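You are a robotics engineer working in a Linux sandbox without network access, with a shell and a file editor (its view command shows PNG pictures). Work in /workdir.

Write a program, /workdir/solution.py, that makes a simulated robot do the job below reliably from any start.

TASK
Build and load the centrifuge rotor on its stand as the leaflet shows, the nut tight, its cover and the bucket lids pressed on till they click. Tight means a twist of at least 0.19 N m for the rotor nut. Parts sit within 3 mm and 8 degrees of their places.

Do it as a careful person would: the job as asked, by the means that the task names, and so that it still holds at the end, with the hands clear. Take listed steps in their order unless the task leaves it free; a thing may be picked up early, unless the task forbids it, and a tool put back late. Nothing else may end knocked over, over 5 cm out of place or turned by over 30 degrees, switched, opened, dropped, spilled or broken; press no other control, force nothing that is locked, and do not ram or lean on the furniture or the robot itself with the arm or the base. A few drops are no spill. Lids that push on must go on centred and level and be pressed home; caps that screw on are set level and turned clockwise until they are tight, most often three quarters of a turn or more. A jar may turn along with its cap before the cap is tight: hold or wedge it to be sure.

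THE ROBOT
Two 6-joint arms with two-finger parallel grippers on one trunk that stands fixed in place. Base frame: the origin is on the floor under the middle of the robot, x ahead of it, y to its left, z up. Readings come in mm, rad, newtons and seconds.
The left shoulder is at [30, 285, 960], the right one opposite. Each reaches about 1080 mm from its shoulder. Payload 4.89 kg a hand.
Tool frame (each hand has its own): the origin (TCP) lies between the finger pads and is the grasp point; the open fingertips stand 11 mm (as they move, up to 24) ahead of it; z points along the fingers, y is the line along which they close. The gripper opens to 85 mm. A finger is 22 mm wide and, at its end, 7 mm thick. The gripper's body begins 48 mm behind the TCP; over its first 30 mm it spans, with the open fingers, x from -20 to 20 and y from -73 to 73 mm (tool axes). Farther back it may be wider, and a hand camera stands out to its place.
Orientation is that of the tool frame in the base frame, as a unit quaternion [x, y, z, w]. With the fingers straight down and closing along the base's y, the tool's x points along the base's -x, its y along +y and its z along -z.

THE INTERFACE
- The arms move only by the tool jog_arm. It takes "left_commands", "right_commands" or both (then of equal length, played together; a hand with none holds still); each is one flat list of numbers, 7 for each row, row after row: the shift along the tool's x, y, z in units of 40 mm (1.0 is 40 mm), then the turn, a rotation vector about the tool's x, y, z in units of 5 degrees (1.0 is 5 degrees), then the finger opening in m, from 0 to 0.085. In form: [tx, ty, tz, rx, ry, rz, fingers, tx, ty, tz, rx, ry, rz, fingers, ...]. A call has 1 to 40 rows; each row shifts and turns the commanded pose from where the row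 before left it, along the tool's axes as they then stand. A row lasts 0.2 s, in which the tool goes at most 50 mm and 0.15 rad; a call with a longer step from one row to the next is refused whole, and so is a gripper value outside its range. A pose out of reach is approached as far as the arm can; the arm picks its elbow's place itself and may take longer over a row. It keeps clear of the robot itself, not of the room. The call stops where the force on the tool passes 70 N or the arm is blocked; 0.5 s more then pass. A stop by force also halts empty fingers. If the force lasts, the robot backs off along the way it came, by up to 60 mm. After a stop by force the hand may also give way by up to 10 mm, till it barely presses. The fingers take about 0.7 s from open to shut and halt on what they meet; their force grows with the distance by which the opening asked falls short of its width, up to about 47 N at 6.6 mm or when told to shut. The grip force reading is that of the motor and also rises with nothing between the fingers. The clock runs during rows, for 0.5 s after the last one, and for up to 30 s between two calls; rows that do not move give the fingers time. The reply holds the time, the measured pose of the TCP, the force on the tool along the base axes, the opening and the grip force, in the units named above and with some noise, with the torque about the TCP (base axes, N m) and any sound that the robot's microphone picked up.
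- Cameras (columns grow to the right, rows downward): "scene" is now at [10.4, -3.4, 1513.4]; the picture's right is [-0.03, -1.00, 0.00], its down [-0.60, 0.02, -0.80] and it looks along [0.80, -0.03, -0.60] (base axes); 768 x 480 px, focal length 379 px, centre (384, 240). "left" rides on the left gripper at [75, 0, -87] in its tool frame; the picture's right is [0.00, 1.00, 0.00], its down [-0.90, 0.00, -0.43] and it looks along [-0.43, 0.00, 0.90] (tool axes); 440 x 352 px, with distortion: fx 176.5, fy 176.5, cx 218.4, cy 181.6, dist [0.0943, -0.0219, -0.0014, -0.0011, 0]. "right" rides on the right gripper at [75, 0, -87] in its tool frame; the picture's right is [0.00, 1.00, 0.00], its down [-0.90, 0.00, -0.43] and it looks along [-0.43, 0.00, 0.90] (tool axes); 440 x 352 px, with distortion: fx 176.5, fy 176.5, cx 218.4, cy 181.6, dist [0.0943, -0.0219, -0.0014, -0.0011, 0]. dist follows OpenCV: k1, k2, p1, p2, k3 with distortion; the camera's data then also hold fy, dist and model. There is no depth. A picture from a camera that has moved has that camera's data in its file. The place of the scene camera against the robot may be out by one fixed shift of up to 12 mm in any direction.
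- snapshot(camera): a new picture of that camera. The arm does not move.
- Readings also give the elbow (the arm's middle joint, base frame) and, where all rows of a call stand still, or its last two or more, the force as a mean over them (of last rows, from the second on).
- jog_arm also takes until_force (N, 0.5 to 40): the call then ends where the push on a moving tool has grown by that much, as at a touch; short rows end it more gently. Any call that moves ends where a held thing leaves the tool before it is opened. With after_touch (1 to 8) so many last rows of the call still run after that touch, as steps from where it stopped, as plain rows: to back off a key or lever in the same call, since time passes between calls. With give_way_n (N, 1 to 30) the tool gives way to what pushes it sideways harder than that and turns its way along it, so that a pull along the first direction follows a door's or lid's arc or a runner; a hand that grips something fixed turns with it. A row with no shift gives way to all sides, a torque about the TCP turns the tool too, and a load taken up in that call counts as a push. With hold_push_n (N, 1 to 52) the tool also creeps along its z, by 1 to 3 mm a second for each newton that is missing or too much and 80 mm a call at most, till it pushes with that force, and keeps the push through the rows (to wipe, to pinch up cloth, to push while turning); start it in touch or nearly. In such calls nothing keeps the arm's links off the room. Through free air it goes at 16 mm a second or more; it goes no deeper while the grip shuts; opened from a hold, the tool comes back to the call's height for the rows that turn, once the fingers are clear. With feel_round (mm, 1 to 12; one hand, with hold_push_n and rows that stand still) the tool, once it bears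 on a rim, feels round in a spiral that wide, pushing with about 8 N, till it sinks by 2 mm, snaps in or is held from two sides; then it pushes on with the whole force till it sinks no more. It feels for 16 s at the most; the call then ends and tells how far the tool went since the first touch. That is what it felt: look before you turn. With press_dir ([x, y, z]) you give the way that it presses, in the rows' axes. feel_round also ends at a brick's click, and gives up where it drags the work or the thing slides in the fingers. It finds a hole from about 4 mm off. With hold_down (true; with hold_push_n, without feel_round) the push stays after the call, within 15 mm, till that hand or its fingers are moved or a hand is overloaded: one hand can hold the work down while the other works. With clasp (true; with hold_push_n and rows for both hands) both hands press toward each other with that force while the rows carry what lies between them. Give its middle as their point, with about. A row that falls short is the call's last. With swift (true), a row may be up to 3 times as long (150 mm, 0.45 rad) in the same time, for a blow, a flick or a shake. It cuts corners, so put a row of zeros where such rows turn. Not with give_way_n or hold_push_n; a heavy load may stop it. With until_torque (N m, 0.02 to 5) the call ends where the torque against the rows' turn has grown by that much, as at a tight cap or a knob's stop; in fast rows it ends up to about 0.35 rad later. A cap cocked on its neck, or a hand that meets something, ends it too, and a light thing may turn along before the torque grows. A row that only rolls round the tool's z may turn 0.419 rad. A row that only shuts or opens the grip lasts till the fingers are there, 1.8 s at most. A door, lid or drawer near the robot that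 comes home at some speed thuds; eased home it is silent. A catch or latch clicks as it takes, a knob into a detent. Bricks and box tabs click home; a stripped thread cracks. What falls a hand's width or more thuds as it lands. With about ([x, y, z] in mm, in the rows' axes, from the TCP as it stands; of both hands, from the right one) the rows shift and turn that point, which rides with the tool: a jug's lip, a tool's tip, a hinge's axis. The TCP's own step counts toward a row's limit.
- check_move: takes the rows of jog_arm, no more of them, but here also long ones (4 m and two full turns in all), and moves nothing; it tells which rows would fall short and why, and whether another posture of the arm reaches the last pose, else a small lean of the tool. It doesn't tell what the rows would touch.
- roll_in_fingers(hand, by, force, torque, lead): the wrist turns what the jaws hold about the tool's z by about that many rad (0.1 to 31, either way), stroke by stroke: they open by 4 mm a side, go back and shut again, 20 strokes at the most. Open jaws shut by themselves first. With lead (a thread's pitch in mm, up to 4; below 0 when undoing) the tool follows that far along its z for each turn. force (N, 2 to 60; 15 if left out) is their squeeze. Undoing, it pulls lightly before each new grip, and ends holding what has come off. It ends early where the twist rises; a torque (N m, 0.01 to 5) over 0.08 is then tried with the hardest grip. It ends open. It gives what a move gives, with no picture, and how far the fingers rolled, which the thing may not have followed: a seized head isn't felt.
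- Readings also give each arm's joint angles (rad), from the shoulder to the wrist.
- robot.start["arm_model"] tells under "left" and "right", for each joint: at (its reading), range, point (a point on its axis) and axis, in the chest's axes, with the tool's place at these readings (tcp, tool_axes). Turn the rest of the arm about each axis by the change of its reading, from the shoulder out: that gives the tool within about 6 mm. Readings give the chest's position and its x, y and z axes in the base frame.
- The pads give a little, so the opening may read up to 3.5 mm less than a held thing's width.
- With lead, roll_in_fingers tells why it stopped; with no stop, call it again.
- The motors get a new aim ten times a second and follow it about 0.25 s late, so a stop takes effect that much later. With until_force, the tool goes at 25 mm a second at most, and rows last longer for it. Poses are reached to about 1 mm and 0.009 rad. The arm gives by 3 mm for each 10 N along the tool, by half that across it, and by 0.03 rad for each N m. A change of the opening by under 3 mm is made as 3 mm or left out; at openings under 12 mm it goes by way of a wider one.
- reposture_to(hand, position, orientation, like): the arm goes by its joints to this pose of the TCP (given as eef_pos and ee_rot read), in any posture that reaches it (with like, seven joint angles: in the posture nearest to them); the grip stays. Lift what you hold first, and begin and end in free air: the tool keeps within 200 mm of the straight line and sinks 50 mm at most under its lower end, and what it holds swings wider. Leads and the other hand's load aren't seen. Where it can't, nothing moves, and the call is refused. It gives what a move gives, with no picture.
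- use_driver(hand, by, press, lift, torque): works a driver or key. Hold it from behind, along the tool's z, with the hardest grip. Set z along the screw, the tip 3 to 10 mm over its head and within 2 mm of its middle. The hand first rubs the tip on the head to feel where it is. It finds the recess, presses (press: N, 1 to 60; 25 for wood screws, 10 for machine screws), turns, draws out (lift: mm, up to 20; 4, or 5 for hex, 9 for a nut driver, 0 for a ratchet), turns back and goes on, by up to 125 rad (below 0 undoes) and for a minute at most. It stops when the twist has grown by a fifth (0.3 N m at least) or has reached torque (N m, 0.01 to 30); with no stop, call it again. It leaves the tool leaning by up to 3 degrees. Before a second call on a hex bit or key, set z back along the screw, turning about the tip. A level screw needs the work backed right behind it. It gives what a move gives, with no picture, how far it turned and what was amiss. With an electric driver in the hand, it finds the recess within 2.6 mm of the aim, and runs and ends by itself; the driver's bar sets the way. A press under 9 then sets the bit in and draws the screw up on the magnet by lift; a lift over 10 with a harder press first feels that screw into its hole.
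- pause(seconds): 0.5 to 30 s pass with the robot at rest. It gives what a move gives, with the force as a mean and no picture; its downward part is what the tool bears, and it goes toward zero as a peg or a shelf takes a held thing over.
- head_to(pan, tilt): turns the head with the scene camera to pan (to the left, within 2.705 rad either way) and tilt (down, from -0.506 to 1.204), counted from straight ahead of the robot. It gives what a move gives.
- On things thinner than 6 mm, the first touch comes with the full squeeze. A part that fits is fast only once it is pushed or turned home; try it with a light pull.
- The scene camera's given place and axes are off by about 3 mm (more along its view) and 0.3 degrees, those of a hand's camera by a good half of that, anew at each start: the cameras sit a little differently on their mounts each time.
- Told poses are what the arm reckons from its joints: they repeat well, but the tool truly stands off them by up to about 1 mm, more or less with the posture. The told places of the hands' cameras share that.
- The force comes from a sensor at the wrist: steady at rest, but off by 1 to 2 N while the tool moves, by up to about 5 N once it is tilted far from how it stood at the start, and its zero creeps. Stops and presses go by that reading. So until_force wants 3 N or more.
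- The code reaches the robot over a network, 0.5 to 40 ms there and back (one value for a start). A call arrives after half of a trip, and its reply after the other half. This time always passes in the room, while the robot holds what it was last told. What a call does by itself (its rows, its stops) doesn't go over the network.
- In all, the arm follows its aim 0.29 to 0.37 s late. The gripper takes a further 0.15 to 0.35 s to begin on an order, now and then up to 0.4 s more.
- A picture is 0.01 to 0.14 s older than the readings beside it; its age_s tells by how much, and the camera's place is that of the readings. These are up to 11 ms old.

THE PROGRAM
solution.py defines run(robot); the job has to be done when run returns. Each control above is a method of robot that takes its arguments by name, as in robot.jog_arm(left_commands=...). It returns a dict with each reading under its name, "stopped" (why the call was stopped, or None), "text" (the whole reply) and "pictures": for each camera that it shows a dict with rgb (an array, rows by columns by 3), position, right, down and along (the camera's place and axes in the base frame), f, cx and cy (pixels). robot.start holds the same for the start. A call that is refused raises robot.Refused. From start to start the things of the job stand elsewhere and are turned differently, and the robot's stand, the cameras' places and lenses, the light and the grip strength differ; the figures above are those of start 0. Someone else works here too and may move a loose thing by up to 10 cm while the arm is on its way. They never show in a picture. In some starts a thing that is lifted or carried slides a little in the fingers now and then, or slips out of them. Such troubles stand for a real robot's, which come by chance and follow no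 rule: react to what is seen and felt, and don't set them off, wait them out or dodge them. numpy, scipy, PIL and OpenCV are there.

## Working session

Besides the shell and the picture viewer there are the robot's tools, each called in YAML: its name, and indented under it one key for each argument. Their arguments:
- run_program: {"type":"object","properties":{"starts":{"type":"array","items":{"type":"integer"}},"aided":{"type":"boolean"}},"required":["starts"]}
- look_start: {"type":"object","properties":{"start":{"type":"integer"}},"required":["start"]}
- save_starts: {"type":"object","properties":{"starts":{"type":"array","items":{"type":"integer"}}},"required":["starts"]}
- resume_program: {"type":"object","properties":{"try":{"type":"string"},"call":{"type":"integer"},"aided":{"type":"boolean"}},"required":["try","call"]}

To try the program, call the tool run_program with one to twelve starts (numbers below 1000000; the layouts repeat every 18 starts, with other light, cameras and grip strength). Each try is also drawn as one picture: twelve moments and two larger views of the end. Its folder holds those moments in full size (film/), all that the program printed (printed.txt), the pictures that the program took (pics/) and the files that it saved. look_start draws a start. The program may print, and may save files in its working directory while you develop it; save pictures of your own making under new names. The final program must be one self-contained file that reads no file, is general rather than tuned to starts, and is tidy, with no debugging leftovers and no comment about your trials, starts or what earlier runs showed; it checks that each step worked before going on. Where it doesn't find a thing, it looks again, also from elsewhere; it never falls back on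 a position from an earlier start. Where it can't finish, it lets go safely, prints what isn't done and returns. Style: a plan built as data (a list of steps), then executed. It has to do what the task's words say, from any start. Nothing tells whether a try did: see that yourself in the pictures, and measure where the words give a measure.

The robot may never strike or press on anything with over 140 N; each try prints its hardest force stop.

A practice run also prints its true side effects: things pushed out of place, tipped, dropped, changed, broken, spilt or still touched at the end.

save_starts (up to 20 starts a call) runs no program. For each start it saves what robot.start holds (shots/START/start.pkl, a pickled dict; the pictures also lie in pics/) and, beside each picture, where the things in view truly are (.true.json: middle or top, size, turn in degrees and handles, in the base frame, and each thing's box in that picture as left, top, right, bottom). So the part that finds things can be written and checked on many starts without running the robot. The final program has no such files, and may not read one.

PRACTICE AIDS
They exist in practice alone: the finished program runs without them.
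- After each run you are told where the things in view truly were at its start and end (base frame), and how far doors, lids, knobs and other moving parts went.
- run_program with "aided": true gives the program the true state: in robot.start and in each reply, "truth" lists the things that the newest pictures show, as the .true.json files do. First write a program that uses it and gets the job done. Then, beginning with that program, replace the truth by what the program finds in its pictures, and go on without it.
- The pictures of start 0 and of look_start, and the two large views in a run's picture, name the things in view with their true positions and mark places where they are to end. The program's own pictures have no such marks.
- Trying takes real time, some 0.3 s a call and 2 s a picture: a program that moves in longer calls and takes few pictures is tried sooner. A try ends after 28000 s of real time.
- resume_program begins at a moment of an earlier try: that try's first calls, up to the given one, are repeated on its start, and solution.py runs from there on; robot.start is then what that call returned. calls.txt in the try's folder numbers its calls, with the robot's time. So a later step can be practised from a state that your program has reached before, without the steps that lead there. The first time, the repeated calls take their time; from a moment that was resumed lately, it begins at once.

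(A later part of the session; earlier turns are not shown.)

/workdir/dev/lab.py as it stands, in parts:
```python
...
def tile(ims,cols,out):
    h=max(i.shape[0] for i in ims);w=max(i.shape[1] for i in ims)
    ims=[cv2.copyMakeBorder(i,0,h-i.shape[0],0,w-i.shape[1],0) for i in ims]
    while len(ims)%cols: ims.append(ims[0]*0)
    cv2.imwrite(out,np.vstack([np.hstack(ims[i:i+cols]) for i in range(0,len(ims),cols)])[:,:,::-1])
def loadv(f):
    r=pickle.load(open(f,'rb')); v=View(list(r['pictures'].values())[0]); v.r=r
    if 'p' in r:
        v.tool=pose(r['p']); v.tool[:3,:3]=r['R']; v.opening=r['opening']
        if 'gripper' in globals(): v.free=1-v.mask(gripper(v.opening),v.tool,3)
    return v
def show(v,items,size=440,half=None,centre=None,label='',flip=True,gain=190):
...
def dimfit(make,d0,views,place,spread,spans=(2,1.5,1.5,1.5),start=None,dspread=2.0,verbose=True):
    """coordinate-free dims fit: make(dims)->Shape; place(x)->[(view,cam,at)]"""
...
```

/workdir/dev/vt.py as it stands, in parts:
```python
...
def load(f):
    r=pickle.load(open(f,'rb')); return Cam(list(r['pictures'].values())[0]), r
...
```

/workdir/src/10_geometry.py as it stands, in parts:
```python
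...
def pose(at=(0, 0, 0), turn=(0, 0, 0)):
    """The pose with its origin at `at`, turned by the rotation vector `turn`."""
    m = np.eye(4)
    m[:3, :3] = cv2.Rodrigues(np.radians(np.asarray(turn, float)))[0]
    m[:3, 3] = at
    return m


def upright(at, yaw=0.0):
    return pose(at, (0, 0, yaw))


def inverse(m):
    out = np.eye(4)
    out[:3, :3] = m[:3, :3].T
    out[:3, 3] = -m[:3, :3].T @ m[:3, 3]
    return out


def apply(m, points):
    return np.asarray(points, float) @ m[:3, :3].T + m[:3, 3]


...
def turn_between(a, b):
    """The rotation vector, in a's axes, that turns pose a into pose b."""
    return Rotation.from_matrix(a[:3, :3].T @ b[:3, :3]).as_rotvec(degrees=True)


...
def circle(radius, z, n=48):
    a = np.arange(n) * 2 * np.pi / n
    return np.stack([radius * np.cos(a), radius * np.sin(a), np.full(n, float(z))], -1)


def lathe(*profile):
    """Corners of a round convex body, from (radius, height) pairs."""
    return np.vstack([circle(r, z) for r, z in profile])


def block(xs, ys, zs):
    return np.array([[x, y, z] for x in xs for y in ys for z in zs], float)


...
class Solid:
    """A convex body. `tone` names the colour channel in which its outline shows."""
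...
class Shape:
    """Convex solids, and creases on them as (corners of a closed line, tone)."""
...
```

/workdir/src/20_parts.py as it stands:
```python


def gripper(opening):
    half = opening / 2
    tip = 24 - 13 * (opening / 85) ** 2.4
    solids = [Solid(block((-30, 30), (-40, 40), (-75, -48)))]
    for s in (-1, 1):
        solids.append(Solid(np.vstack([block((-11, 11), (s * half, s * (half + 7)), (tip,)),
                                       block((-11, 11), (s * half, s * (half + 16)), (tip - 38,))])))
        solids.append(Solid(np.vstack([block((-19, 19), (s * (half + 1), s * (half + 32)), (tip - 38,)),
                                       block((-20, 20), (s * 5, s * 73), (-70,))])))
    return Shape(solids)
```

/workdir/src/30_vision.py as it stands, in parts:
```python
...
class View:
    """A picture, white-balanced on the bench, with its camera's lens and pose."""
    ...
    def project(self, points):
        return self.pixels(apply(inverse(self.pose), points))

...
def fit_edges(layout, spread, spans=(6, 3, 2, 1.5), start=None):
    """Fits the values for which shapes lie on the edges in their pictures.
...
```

View /workdir/tmp/a.png

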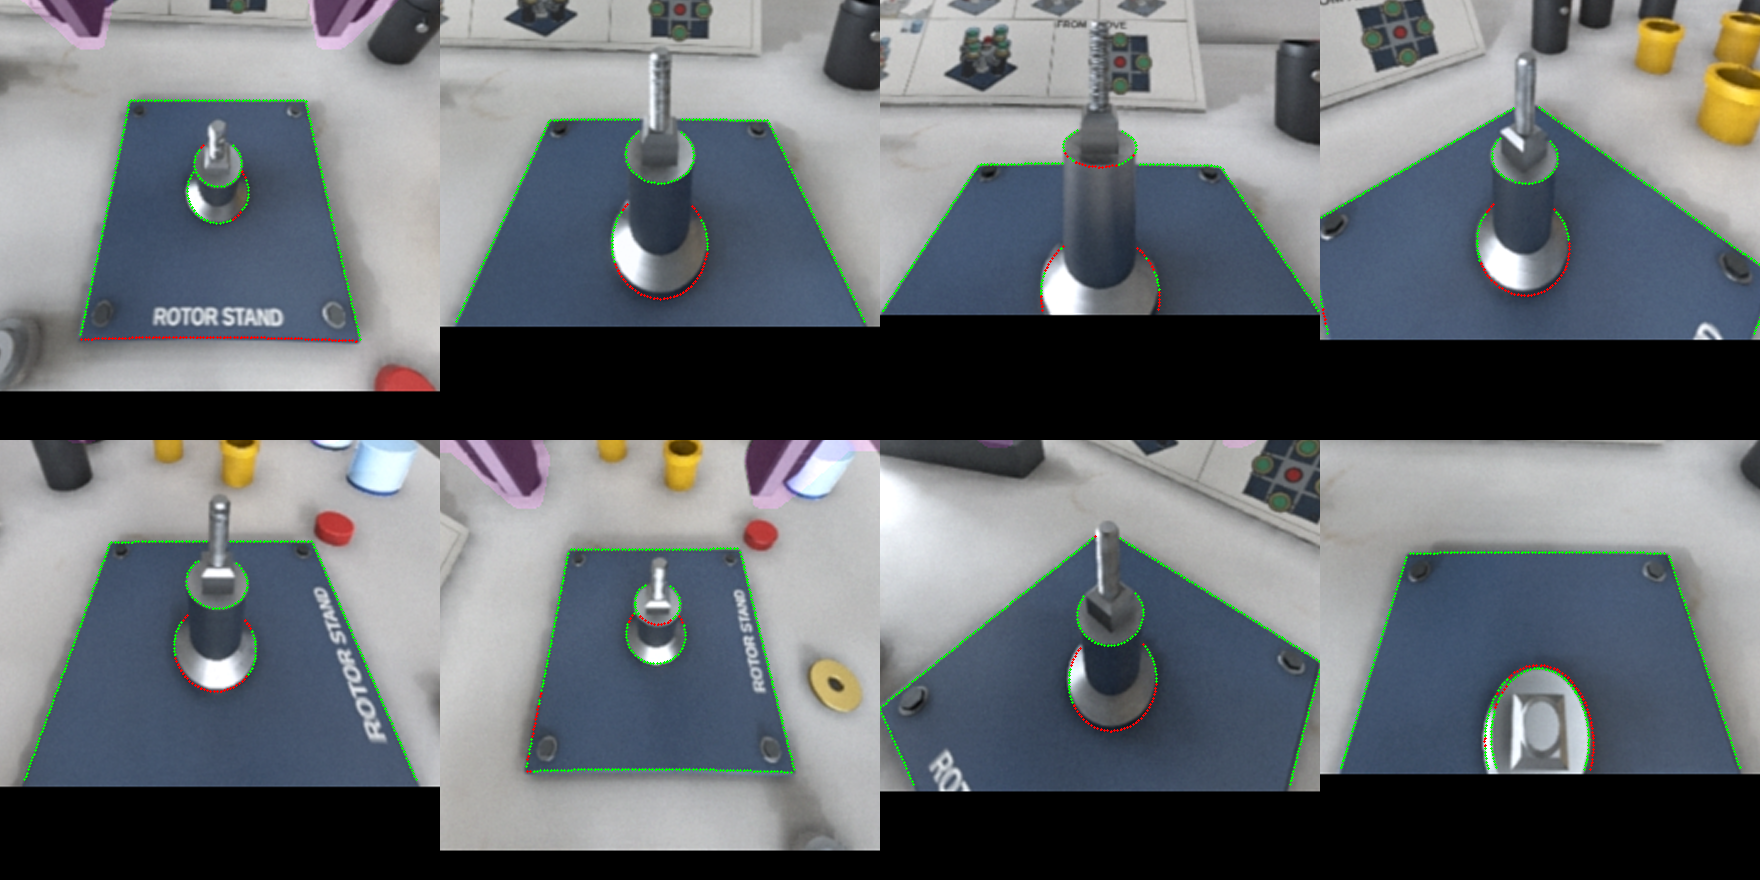

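```bash
cd /workdir; python3 - <<'EOF'
import sys; sys.path.insert(0,'dev')
from lab import *
d='runs/005_start0/'
V=[loadv(d+'S%02d.pkl'%k) for k in range(8)]
def stand(D):
    c,rc,zc,rs,zs,a,za,zt=D; h=80;t=8
    return Shape([Solid(np.vstack([block((-h,h),(-h,h),(0,t-c)),block((-h+c,h-c),(-h+c,h-c),(t,))]),'dark'),Solid(lathe((rs,t),(rs,zs))),Solid(lathe((4,64),(4,zt-1),(3,zt)),'any'),Solid(block((-a,a),(-a,a),(zs,za)))],
      [(circle(rc,zc),'light'),(circle(rs,zs),'any'),(np.array([[a,a,za],[-a,a,za],[-a,-a,za],[a,-a,za]]),'any')])
D0=[1,22,13,14,63.7,7.5,76,114]
S=stand(D0)
n=len(V)
O=[821,48.3,900.5]
def place(x): return [(v,v.told@pose([-1.6,.7,-1]),upright(O)@pose(x[6*i:6*i+3],x[6*i+3:6*i+6])) for i,v in enumerate(V)]
sp=[2,2,2,.5,.5,.5]*n
f=fit_edges(lambda x:[(v,c,S,a) for v,c,a in place(x)],sp,(3,2,1.5)); print(f.support)
D,x=dimfit(stand,D0,V,place,sp,start=f.values,verbose=False); print(D)
S=stand(D)
f=fit_edges(lambda x:[(v,c,S,a) for v,c,a in place(x)],sp,(1.5,1.5),start=x); print(f.support,f.scatter); x=f.values
print(x.reshape(-1,6))
C=[inverse(a)@c for v,c,a in place(x)]
from scipy.optimize import least_squares
def res(y):
    out=[]
    for v,c in zip(V,C):
        a=v.told@pose(y[4:7],y[7:])@inverse(c)
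        out+=list(apply(a,[0,0,40])-y[:3]-O-[0,0,40])+list((turn_between(upright([0,0,0],y[3]),a))*2)
    return np.r_[out,y[7:]*1]
r=least_squares(res,np.zeros(10)); print(r.x); print(r.fun[:-3].reshape(-1,6))
print(inverse(V[0].tool)@V[0].told@pose(r.x[4:7],r.x[7:]))
tile([show(v,[(S,a)],half=90,centre=v.project(np.array(O)+[0,0,70])) for v,c,a in place(x)],4,'tmp/a.png')
EOF
```

```text
0.8822737975109317
[  1.02  22.14  14.38  14.15  64.73   7.13  76.33 112.53]
0.9164709828916471 0.2364664467306868
[[-0.02 -0.54  0.82 -0.54  0.14 -0.05]
 [ 0.1  -0.09  1.09 -0.37  0.04 -0.3 ]
 [-0.    0.25  1.26 -0.28  0.12 -0.35]
 [-0.12  0.21  1.45 -0.29  0.18 -0.28]
 [-0.75  0.1   1.64  0.01  0.26 -0.24]
 [-0.73 -1.58  0.81  1.24  0.16 -0.11]
 [ 0.27  0.52  1.08 -0.4  -0.06 -0.11]
 [ 0.61  0.07  0.69 -0.51 -0.09 -0.22]]
[-0.54  0.06 -0.25 -0.06 -2.87 -1.36 -1.12 -0.16  0.33  0.2 ]
[[-0.57 -0.14  0.14 -0.31 -0.04  0.08]
 [ 0.08 -0.12 -0.23 -0.09 -0.23 -0.05]
 [ 0.6   0.08 -0.21 -0.1  -0.09  0.05]
 [-0.03  0.56  0.11 -0.28 -0.3  -0.  ]
 [-0.18  0.87  0.46 -0.31 -0.19 -0.04]
 [ 0.02 -1.33  0.12  2.16 -0.44 -0.05]
 [ 0.22  0.04 -0.06 -0.05  0.08  0.22]
 [-0.14  0.05 -0.32 -0.26 -0.5  -0.2 ]]
[[ -0.    -0.9   -0.43  76.08]
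 [  1.    -0.     0.01  -4.01]
 [ -0.01  -0.43   0.9  -87.18]
 [  0.     0.     0.     1.  ]]
```

View /workdir/tmp/a.png

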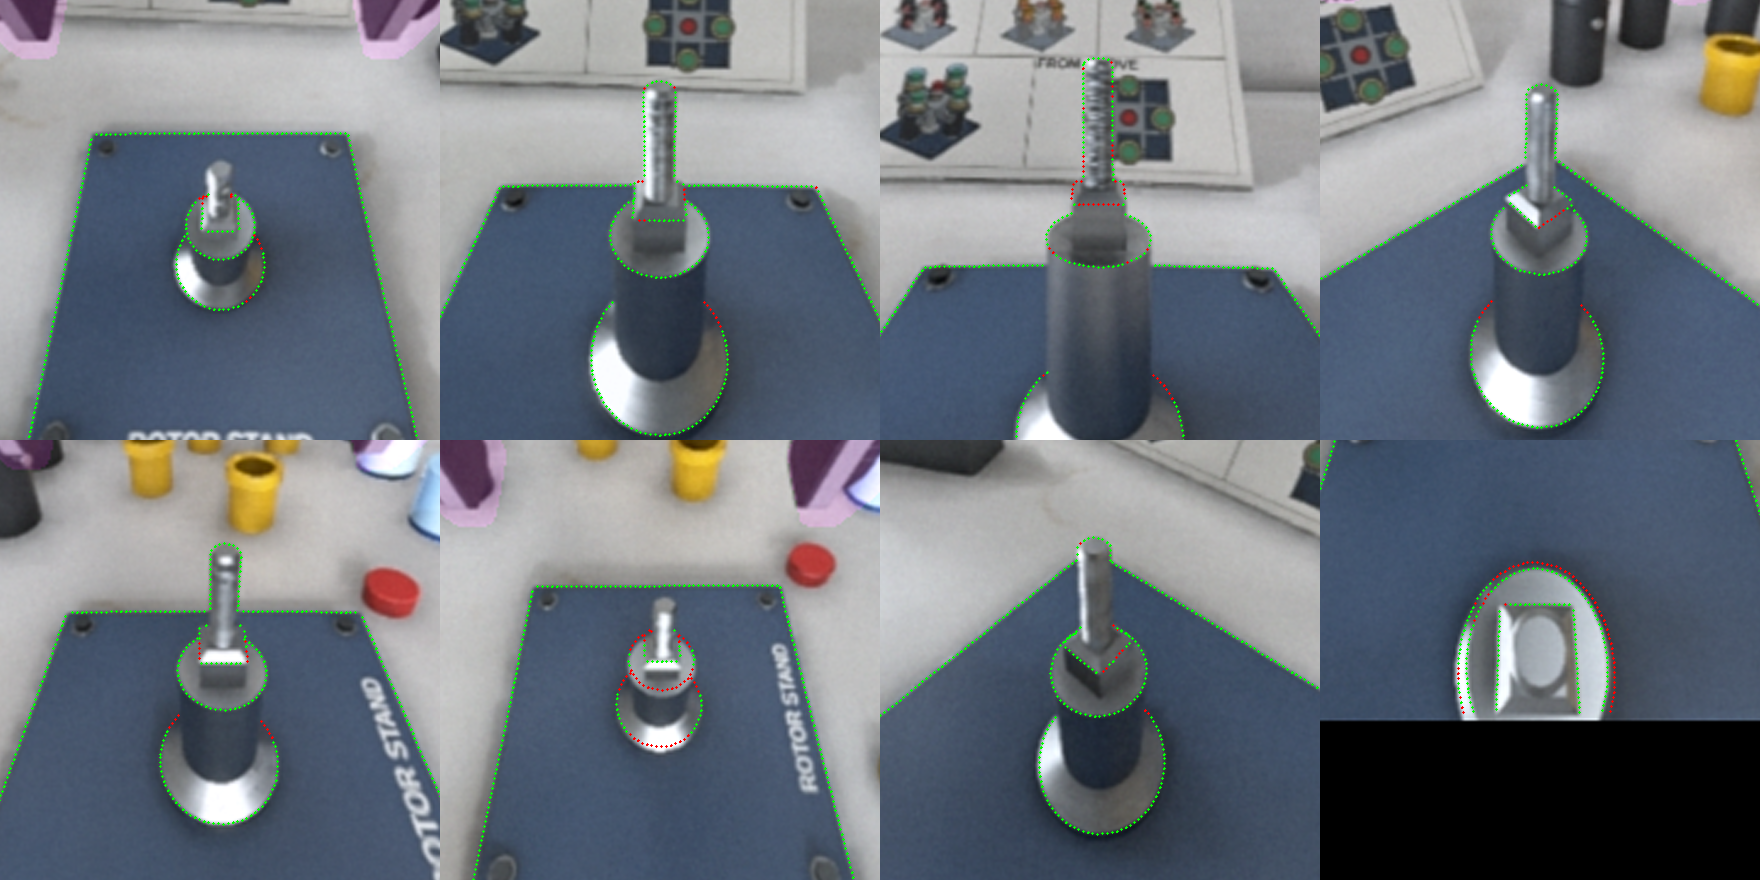

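```bash
cd /workdir; cat > tmp/t.py <<'EOF'
import sys; sys.path.insert(0,'dev')
from lab import *
d='runs/005_start0/'
V=[loadv(d+'S%02d.pkl'%k) for k in range(8)]
def stand(D):
    c,rc,zc,rs,zs,a,za,zt,h=D; t=10
    return Shape([Solid(np.vstack([block((-h,h),(-h,h),(0,t-c)),block((-h+c,h-c),(-h+c,h-c),(t,))]),'dark'),Solid(lathe((rs,t),(rs,zs))),Solid(lathe((4,64),(4,zt-1),(3,zt)),'any'),Solid(block((-a,a),(-a,a),(zs,za)))],
      [(circle(rc,zc),'light'),(circle(rs,zs),'any'),(np.array([[a,a,za],[-a,a,za],[-a,-a,za],[a,-a,za]]),'any')])
D0=[1,22,16,14,66.5,7.1,78,114.5,80]
S=stand(D0)
O=np.array([821,48.3,900.])
place=lambda x:[(v,v.told@pose(x[4:7],x[7:]),upright(x[:3]+O,x[3])) for v in V]
sp=[20,20,20,5,3,3,3,.5,.5,.5]
f=fit_edges(lambda x:[(v,c,S,a) for v,c,a in place(x)],sp,(5,4,3,3,2,2,1.5)); print(f)
D,x=dimfit(stand,D0,V,place,sp,start=f.values)
S=stand(D)
print(inverse(V[0].tool)@V[0].told@pose(x[4:7],x[7:]))
for v,c,a in place(x):
    g=fit_edges(lambda y:[(v,c,S,a@pose([0,0,60])@pose(y[:3],y[3:])@pose([0,0,-60]))],[2,2,2,.5,.5,.5],(3,2,1.5,1.5)); print(g)
EOF
python3 tmp/t.py
```

```text
Fit(values=array([-0.28,  0.3 , -0.81, -0.03, -2.78, -0.4 , -1.27, -0.15,  0.41,  0.16]), support=0.8996307485733468, count=2979, scatter=0.3161236159042564)
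dims [  1.02  22.23  16.23  14.19  66.91   7.11  78.57 115.05  80.39] x [-0.36  0.29 -1.04 -0.04 -2.75  0.17 -1.95 -0.06  0.37  0.19] sup 0.90 rms 0.29
[[  0.    -0.9   -0.43  75.06]
 [  1.    -0.     0.01  -3.89]
 [ -0.01  -0.43   0.9  -88.59]
 [  0.     0.     0.     1.  ]]
Fit(values=array([ 0.01, -0.05, -0.23, -0.13,  0.09,  0.05]), support=0.9607329842931938, count=382, scatter=0.26765987947004277)
Fit(values=array([ 0.04, -0.11, -0.14, -0.04, -0.01, -0.01]), support=0.958005249343832, count=381, scatter=0.20761571314417793)
Fit(values=array([ 0.2 ,  0.06, -0.1 , -0.05,  0.09,  0.04]), support=0.8675078864353313, count=317, scatter=0.28244405348038665)
Fit(values=array([ 0.04,  0.38,  0.17, -0.06, -0.06, -0.01]), support=0.926509186351706, count=381, scatter=0.21506611572719497)
Fit(values=array([-0.2 ,  0.25,  0.47, -0.04, -0.11, -0.01]), support=0.953551912568306, count=366, scatter=0.18142677475760086)
Fit(values=array([ 0.01,  0.24,  0.54, -0.05, -0.2 , -0.07]), support=0.7590027700831025, count=361, scatter=0.19693638813253753)
Fit(values=array([ 0.14,  0.24, -0.03, -0.1 ,  0.12,  0.12]), support=0.9653333333333334, count=375, scatter=0.2549341994135826)
Fit(values=array([ 0.02,  0.03, -0.24, -0.09, -0.12, -0.09]), support=0.8508158508158508, count=429, scatter=0.23608888163604771)
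```

```bash
cd /workdir; cat > tmp/t.py <<'EOF'
import sys; sys.path.insert(0,'dev')
from lab import *
d='runs/005_start0/'
def fingers(D,w=85.1):
    a,tip,th,th2,dw=D; half=w/2+dw
    return Shape([Solid(np.vstack([block((-a,a),(s*half,s*(half+th)),(tip,)),block((-a,a),(s*half,s*(half+th2)),(tip-38,))]),'dark') for s in (-1,1)])
D0=[11,11,7,13,0]
V=[loadv(d+n+'.pkl') for n in ['P02','P04','P01']]
corr=pose([-2.75,.17,-1.95],[-.06,.37,.19])
for v in V: v.free[:]=1; v.free[252:]=0
place=lambda x:[(v,v.told@corr,v.tool@pose(x)) for v in V]
f=fit_edges(lambda x:[(v,c,fingers(D0),a) for v,c,a in place(x)],[3,3,3]); print(f)
D,x=dimfit(fingers,D0,V,place,[3,3,3],start=f.values)
ims=[]
for v,c,a in place(x)[:2]:
    for cu in (145,295): ims.append(show(v,[(fingers(D),a)],half=40,centre=np.array([cu,240]),gain=400))
tile(ims,4,'tmp/a.png')
EOF
python3 tmp/t.py
```

```text
Fit(values=array([-1.01, -1.4 , -1.54]), support=0.4117647058823529, count=357, scatter=0.41211540059443136)
dims [11.26 10.73  9.02  9.5   0.69] x [-1.09 -1.65 -0.09] sup 0.65 rms 0.38
```

View /workdir/tmp/a.png

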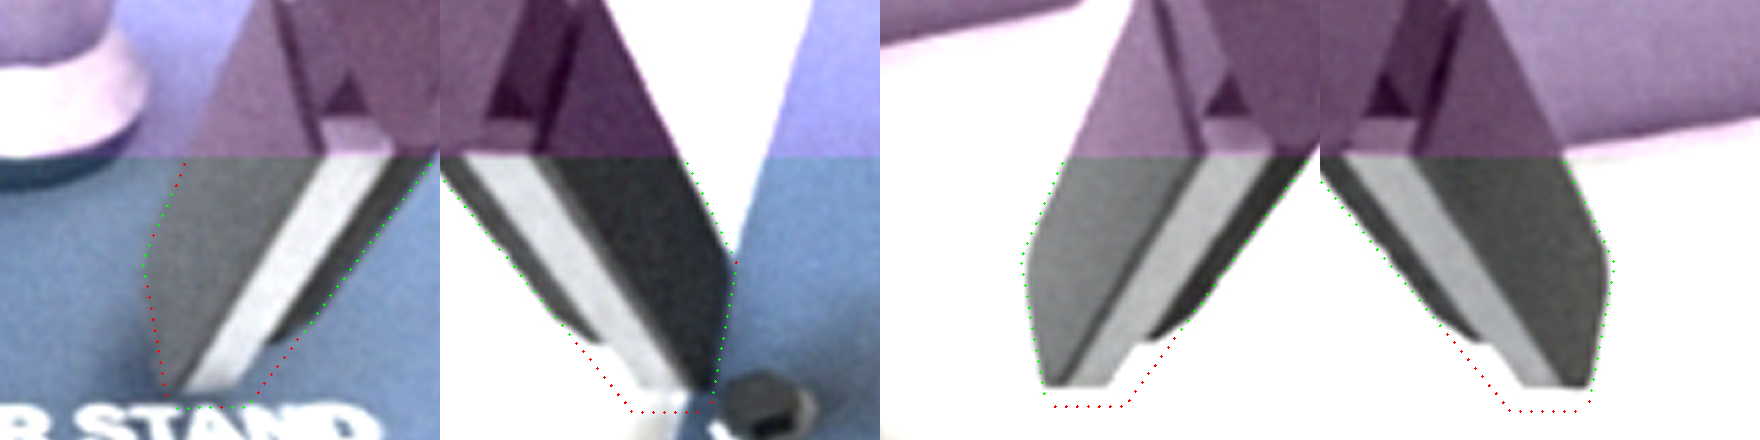

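```bash
cd /workdir; cat > tmp/t.py <<'EOF'
import sys; sys.path.insert(0,'dev')
from lab import *
def fingers(D,w=85.1):
    xa,xb,tip,t1,t2,tip2,dw,dw2,c=D; half=w/2+dw
    out=[]
    for s in (-1,1):
        out.append(Solid(np.vstack([block((xa,xb),(s*half,s*(half+t1)),(tip-c,)),block((xa+c,xb-c),(s*half,s*(half+t1)),(tip,)),block((xa,xb),(s*(half+dw2),s*(half+t1)),(tip-38,))]),'dark'))
        out.append(Solid(np.vstack([block((-7,7),(s*(half+2),s*(half+t2)),(tip2-4,tip-38)),block((-7,7),(s*(half+2),s*(half+t1)),(tip2,))]),'dark'))
    return Shape(out)
V=[]
for i in range(18):
    s=pickle.load(open(f'shots/{i}/start.pkl','rb'))
    for h in ['left','right']:
        v=View(s['pictures'][h]); v.tool=pose(s[h+'_eef_pos']); v.tool[:3,:3]=Rotation.from_quat(s[h+'_ee_rot']).as_matrix(); v.free[252:]=0; v.free[:200]=0; v.name=(i,h); V.append(v)
D=np.array([-11,11,7,6.5,12,3,0,0,.5])
for it in range(4):
    X=[];S=fingers(D)
    for v in V:
        f=fit_edges(lambda x:[(v,v.told,S,v.tool@pose(x))],[3,3,3],(6,4,3,2,1.5)); X.append(np.r_[f.values,f.support,f.scatter])
    X=np.array(X); ok=X[:,3]>np.median(X[:,3])-.15; m=X[ok,:3].mean(0); print('mean',X[ok].mean(0),'std',X[ok].std(0),ok.sum())
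    place=lambda x:[(v,v.told,v.tool@pose(y[:3]-m*(it<3)+x*0)) for v,y,o in zip(V,X,ok) if o]
    D,_=dimfit(fingers,D,V,place,[1,1,1],spans=(4,2,1.5),dspread=1.)
print(np.hstack([X[::2],X[1::2]]))
ims=[]
for k in (0,1,8,15):
    v=V[k]
    for cu in (145,295): ims.append(show(v,[(fingers(D),v.tool@pose(X[k,:3]))],half=36,centre=np.array([cu,236]),gain=250,size=400))
tile(ims,4,'tmp/a.png')
EOF
time python3 tmp/t.py
```

```text
mean [ 1.73 -0.2   3.1   0.65  0.34] std [1.44 1.15 1.65 0.07 0.04] 34
dims [-10.93   8.81  10.95   7.83  13.01   2.72   0.47  -0.65   0.55] x [0. 0. 0.] sup 0.86 rms 0.39
mean [ 0.03 -0.26  0.6   0.92  0.25] std [1.51 1.2  1.77 0.03 0.03] 35
dims [-12.86   7.22  13.55   8.2   12.08   5.12   1.47  -0.36   0.29] x [0. 0. 0.] sup 0.93 rms 0.43
mean [-0.1  -0.27  0.29  0.98  0.27] std [1.52 1.21 1.8  0.03 0.03] 35
dims [-14.32   6.12  14.95   8.27  11.45   5.33   2.07   0.12   0.05] x [0. 0. 0.] sup 0.94 rms 0.42
mean [-0.06 -0.26  0.19  0.97  0.26] std [1.52 1.21 1.8  0.03 0.03] 35
dims [-14.21   5.73  15.14   8.66  11.46   4.97   2.08  -0.31  -0.21] x [0. 0. 0.] sup 0.98 rms 0.25
[[-1.64  0.47  1.09  0.96  0.21  0.68  0.03 -3.18  0.97  0.24]
 [ 2.04  2.19 -1.64  1.    0.29 -1.85 -1.69 -0.89  0.99  0.28]
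 [ 2.44 -1.98 -1.68  0.97  0.29  0.56  0.22  0.19  0.96  0.24]
 [ 1.35 -1.17 -0.19  0.84  0.33 -3.89 -2.31  0.33  0.99  0.28]
 [-0.12 -1.6  -1.13  0.98  0.2  -2.57 -0.24 -0.14  0.99  0.28]
 [-0.35 -0.33 -1.87  1.    0.23  0.7  -1.32  0.76  0.99  0.28]
 [ 0.09  1.33 -1.23  1.    0.22 -1.55  0.23  2.64  0.98  0.32]
 [ 0.53 -1.68 -1.83  1.    0.26  1.53  0.3   0.08  0.98  0.24]
 [ 0.03  0.12 -1.43  0.98  0.22  0.72 -0.25 -0.72  0.9   0.25]
 [ 1.43 -0.88  4.71  0.94  0.29  0.76  0.51 -1.31  1.    0.23]
 [ 1.78  2.26 -0.95  0.99  0.24  0.64  0.57  0.05  1.    0.27]
 [ 0.54 -0.22  1.02  0.97  0.24 -0.79 -1.03  1.53  0.99  0.24]
 [ 0.51  1.63 -0.07  1.    0.29  1.54 -0.52 -2.71  0.98  0.28]
 [ 1.87  1.06  2.95  0.43  0.27 -3.   -0.99  2.6   0.96  0.23]
 [-0.23 -1.84 -1.75  0.98  0.3  -1.14 -0.35  2.91  0.95  0.28]
 [-0.04  0.14  1.18  0.97  0.26  0.35  1.46  2.51  0.94  0.31]
 [ 0.43 -2.33  1.63  0.96  0.21 -2.35 -0.47  1.99  0.99  0.26]
 [-2.51  1.42  2.6   0.97  0.22  1.43 -0.93  1.52  0.96  0.3 ]]
real	0m22.729s
user	0m20.933s
sys	0m1.988s
```

View /workdir/tmp/a.png

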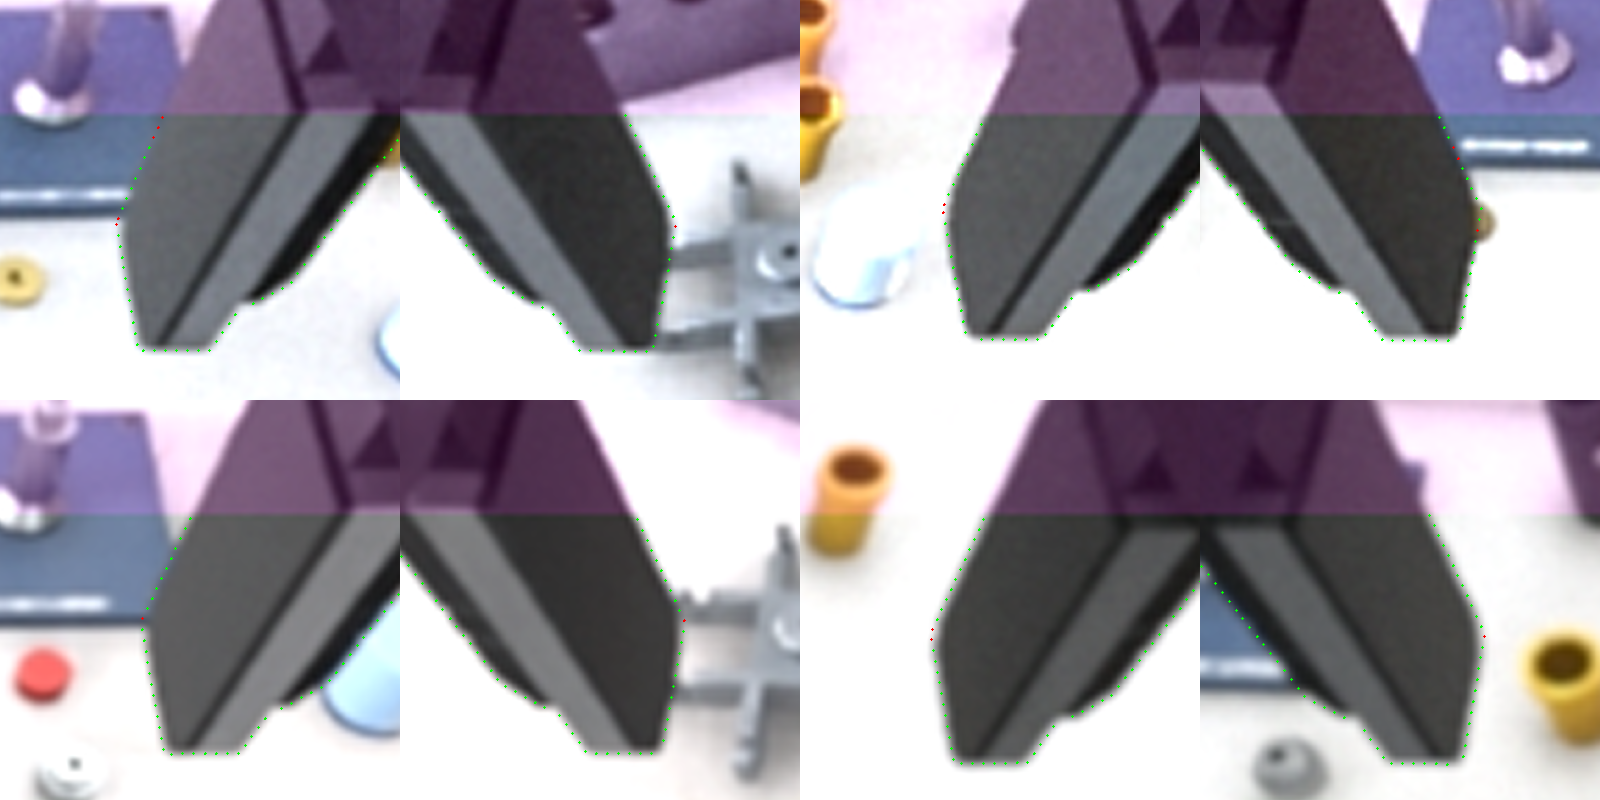

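```bash
cd /workdir; cat >> src/20_parts.py <<'EOF'


FINGERTIPS = Shape(
    [Solid(block((-10.3, 8.8), (s * 42.6, s * 51.1), (10.6, -25.5)), "dark") for s in (-1, 1)]
    + [Solid(np.vstack([block((-3.4, 10), (s * 44.6, s * 53.7), (-3, -25.5)),
                        block((-3.4, 10), (s * 44.6, s * 51), (0.9,))]), "dark") for s in (-1, 1)])
EOF
cat >> dev/lab.py <<'EOF'
def fingercal(views,rot=(0,0,0)):
    keep=[v.free for v in views]
    for v in views: v.free=np.zeros_like(v.free); v.free[200:252]=1
    f=fit_edges(lambda x:[(v,v.told@pose(x,rot),FINGERTIPS,v.tool) for v in views],[3,3,3],(6,4,3,2,1.5))
    for v,k in zip(views,keep): v.free=k
    return pose(f.values,rot),f
EOF
cat > tmp/t.py <<'EOF'
import sys; sys.path.insert(0,'dev')
from lab import *
X=[]
for i in range(18):
    s=pickle.load(open(f'shots/{i}/start.pkl','rb'))
    for h in ['left','right']:
        v=View(s['pictures'][h]); v.tool=pose(s[h+'_eef_pos']); v.tool[:3,:3]=Rotation.from_quat(s[h+'_ee_rot']).as_matrix()
        c,f=fingercal([v]); X.append(np.r_[f.values,f.support,f.scatter])
X=np.array(X); print(X[X[:,3]>.8].mean(0),(X[:,3]>.8).sum())
d='runs/005_start0/'
R=[loadv(d+'R%02d.pkl'%k) for k in range(8)]; P=[loadv(d+'P%02d.pkl'%k) for k in range(7)]
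cR,f=fingercal(R[3:]); print(f); cL,f=fingercal(P[:6],[-.06,.37,.19]); print(f)
ims=[]
def go(name,make,D0,V,c,at,yaw=None):
    sp=[3,3,1e-3,5 if yaw is not None else 1e-3]+[.3,.3,.3]*len(V)
    place=lambda x:[(v,v.told@c,upright(np.array(at)+x[:3]+x[4+3*i:7+3*i],(yaw or 0)+x[3])) for i,v in enumerate(V)]
    S=make(D0); f=fit_edges(lambda x:[(v,cc,S,a) for v,cc,a in place(x)],sp,(4,3))
    print(name); D,x=dimfit(make,D0,V,place,sp,(3,2,2,1.5,1.5),start=f.values); S=make(D)
    for v,cc,a in place(x): ims.append(show(v,[(S,a)],size=330,label=name))
def pin(r,z,y0,y1): return np.vstack([circle(r,y,16)[:,[0,2,1]]+[0,0,z] for y in (y0,y1)])
def bucket(D):
    r,zs,rn,ri,rp,zp,h=D
    return Shape([Solid(lathe((r,0),(r,zs)),'dark'),Solid(lathe((rn,zs),(rn,h)),'dark'),Solid(pin(rp,zp,22,31),'any'),Solid(pin(rp,zp,-22,-31),'any')],[(circle(ri,h),'dark'),(circle(r,zs),'any')])
go('bucket',bucket,[22.5,68,20.5,18.5,3.5,55,78],R[:3],cR,[847,-429,900],-113)
def sleeve(D):
    r,zf,rf,ri,h=D
    return Shape([Solid(lathe((r,0),(r,zf)),'yellow'),Solid(lathe((rf,zf),(rf,h)),'yellow')],[(circle(ri,h),'dark')])
go('sleeve',sleeve,[17.5,40,20.5,14.5,47],R[3:5],cR,[746,-260,900])
def lid(D):
    r,h,rb,hb=D
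    return Shape([Solid(lathe((r,hb),(r,h)),'any'),Solid(lathe((rb,0),(rb,hb)),'any')],[(circle(r,h),'blue')])
go('lid',lid,[24,48,24,3],R[5:7],cR,[666,-369,900])
def cover(D):
    r,h,c=D
    return Shape([Solid(lathe((r,0),(r,h-c),(r-c,h)),'red')])
go('cover',cover,[14.5,13,1],R[7:8],cR,[717,-48,900])
def nut(D):
    r,zk,rb,h,ri=D
    return Shape([Solid(lathe((r,0),(r,zk)),'any'),Solid(lathe((rb,zk),(rb,h)))],[(circle(ri,h),'dark'),(circle(rb,h),'any')])
go('nut',nut,[15,13,11,21,4],P[:2],cL,[736,168,900])
def washer(D):
    r,h,ri=D
    return Shape([Solid(lathe((r,0),(r,h)),'yellow')],[(circle(ri,h),'dark')])
go('washer',washer,[16,6,4.5],P[2:3],cL,[697,80,900])
def tube(D):
    r,zc,rc,h=D
    return Shape([Solid(lathe((r,40),(r,zc))),Solid(lathe((rc,zc),(rc,h)),'green')],[(circle(rc,zc),'green')])
go('tube',tube,[13,92,15,105],P[6:7],cL,[854,449,904])
tile(ims,5,'tmp/a.png')
EOF
time python3 tmp/t.py
```

```text
[ 0.26 -0.02 -0.3   0.97  0.26] 35
Fit(values=array([ 0.07, -0.97,  3.17]), support=0.7605893186003683, count=543, scatter=0.382844395278929)
Fit(values=array([-1.14, -1.21, -1.53]), support=0.7323529411764705, count=680, scatter=0.36032299770644666)
bucket
dims [22.57 67.7  19.54 18.83  3.37 56.39 78.31] x [-0.36  0.69  0.   -0.05  0.19 -0.4  -0.06 -0.18 -0.14  0.59 -0.01  0.54  0.16] sup 0.79 rms 0.34
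sleeve
dims [17.39 41.26 20.14 14.26 46.24] x [-0.19 -0.05  0.    0.    0.11 -0.23  0.19 -0.11  0.22 -0.15] sup 0.86 rms 0.20
lid
dims [24.01 47.46 24.04  3.07] x [-0.07  0.02  0.    0.    0.01  0.27 -0.04 -0.02 -0.27  0.1 ] sup 0.84 rms 0.26
cover
dims [14.82 12.09  3.2 ] x [ 0.62 -0.24 -0.    0.    0.01 -0.   -0.  ] sup 1.00 rms 0.21
nut
dims [15.31 12.68 11.38 19.57  4.27] x [ 0.74  0.59  0.    0.    0.16  0.06  0.22 -0.15 -0.06 -0.2 ] sup 0.78 rms 0.33
washer
dims [16.78 -0.11  4.94] x [ 0.69  0.85 -0.    0.    0.01  0.01 -0.  ] sup 0.91 rms 0.21
tube
dims [ 12.31  91.29  14.62 104.11] x [-1.33  0.34 -0.   -0.   -0.01  0.   -0.02] sup 0.97 rms 0.30
real	0m9.028s
user	0m8.927s
sys	0m0.242s
```

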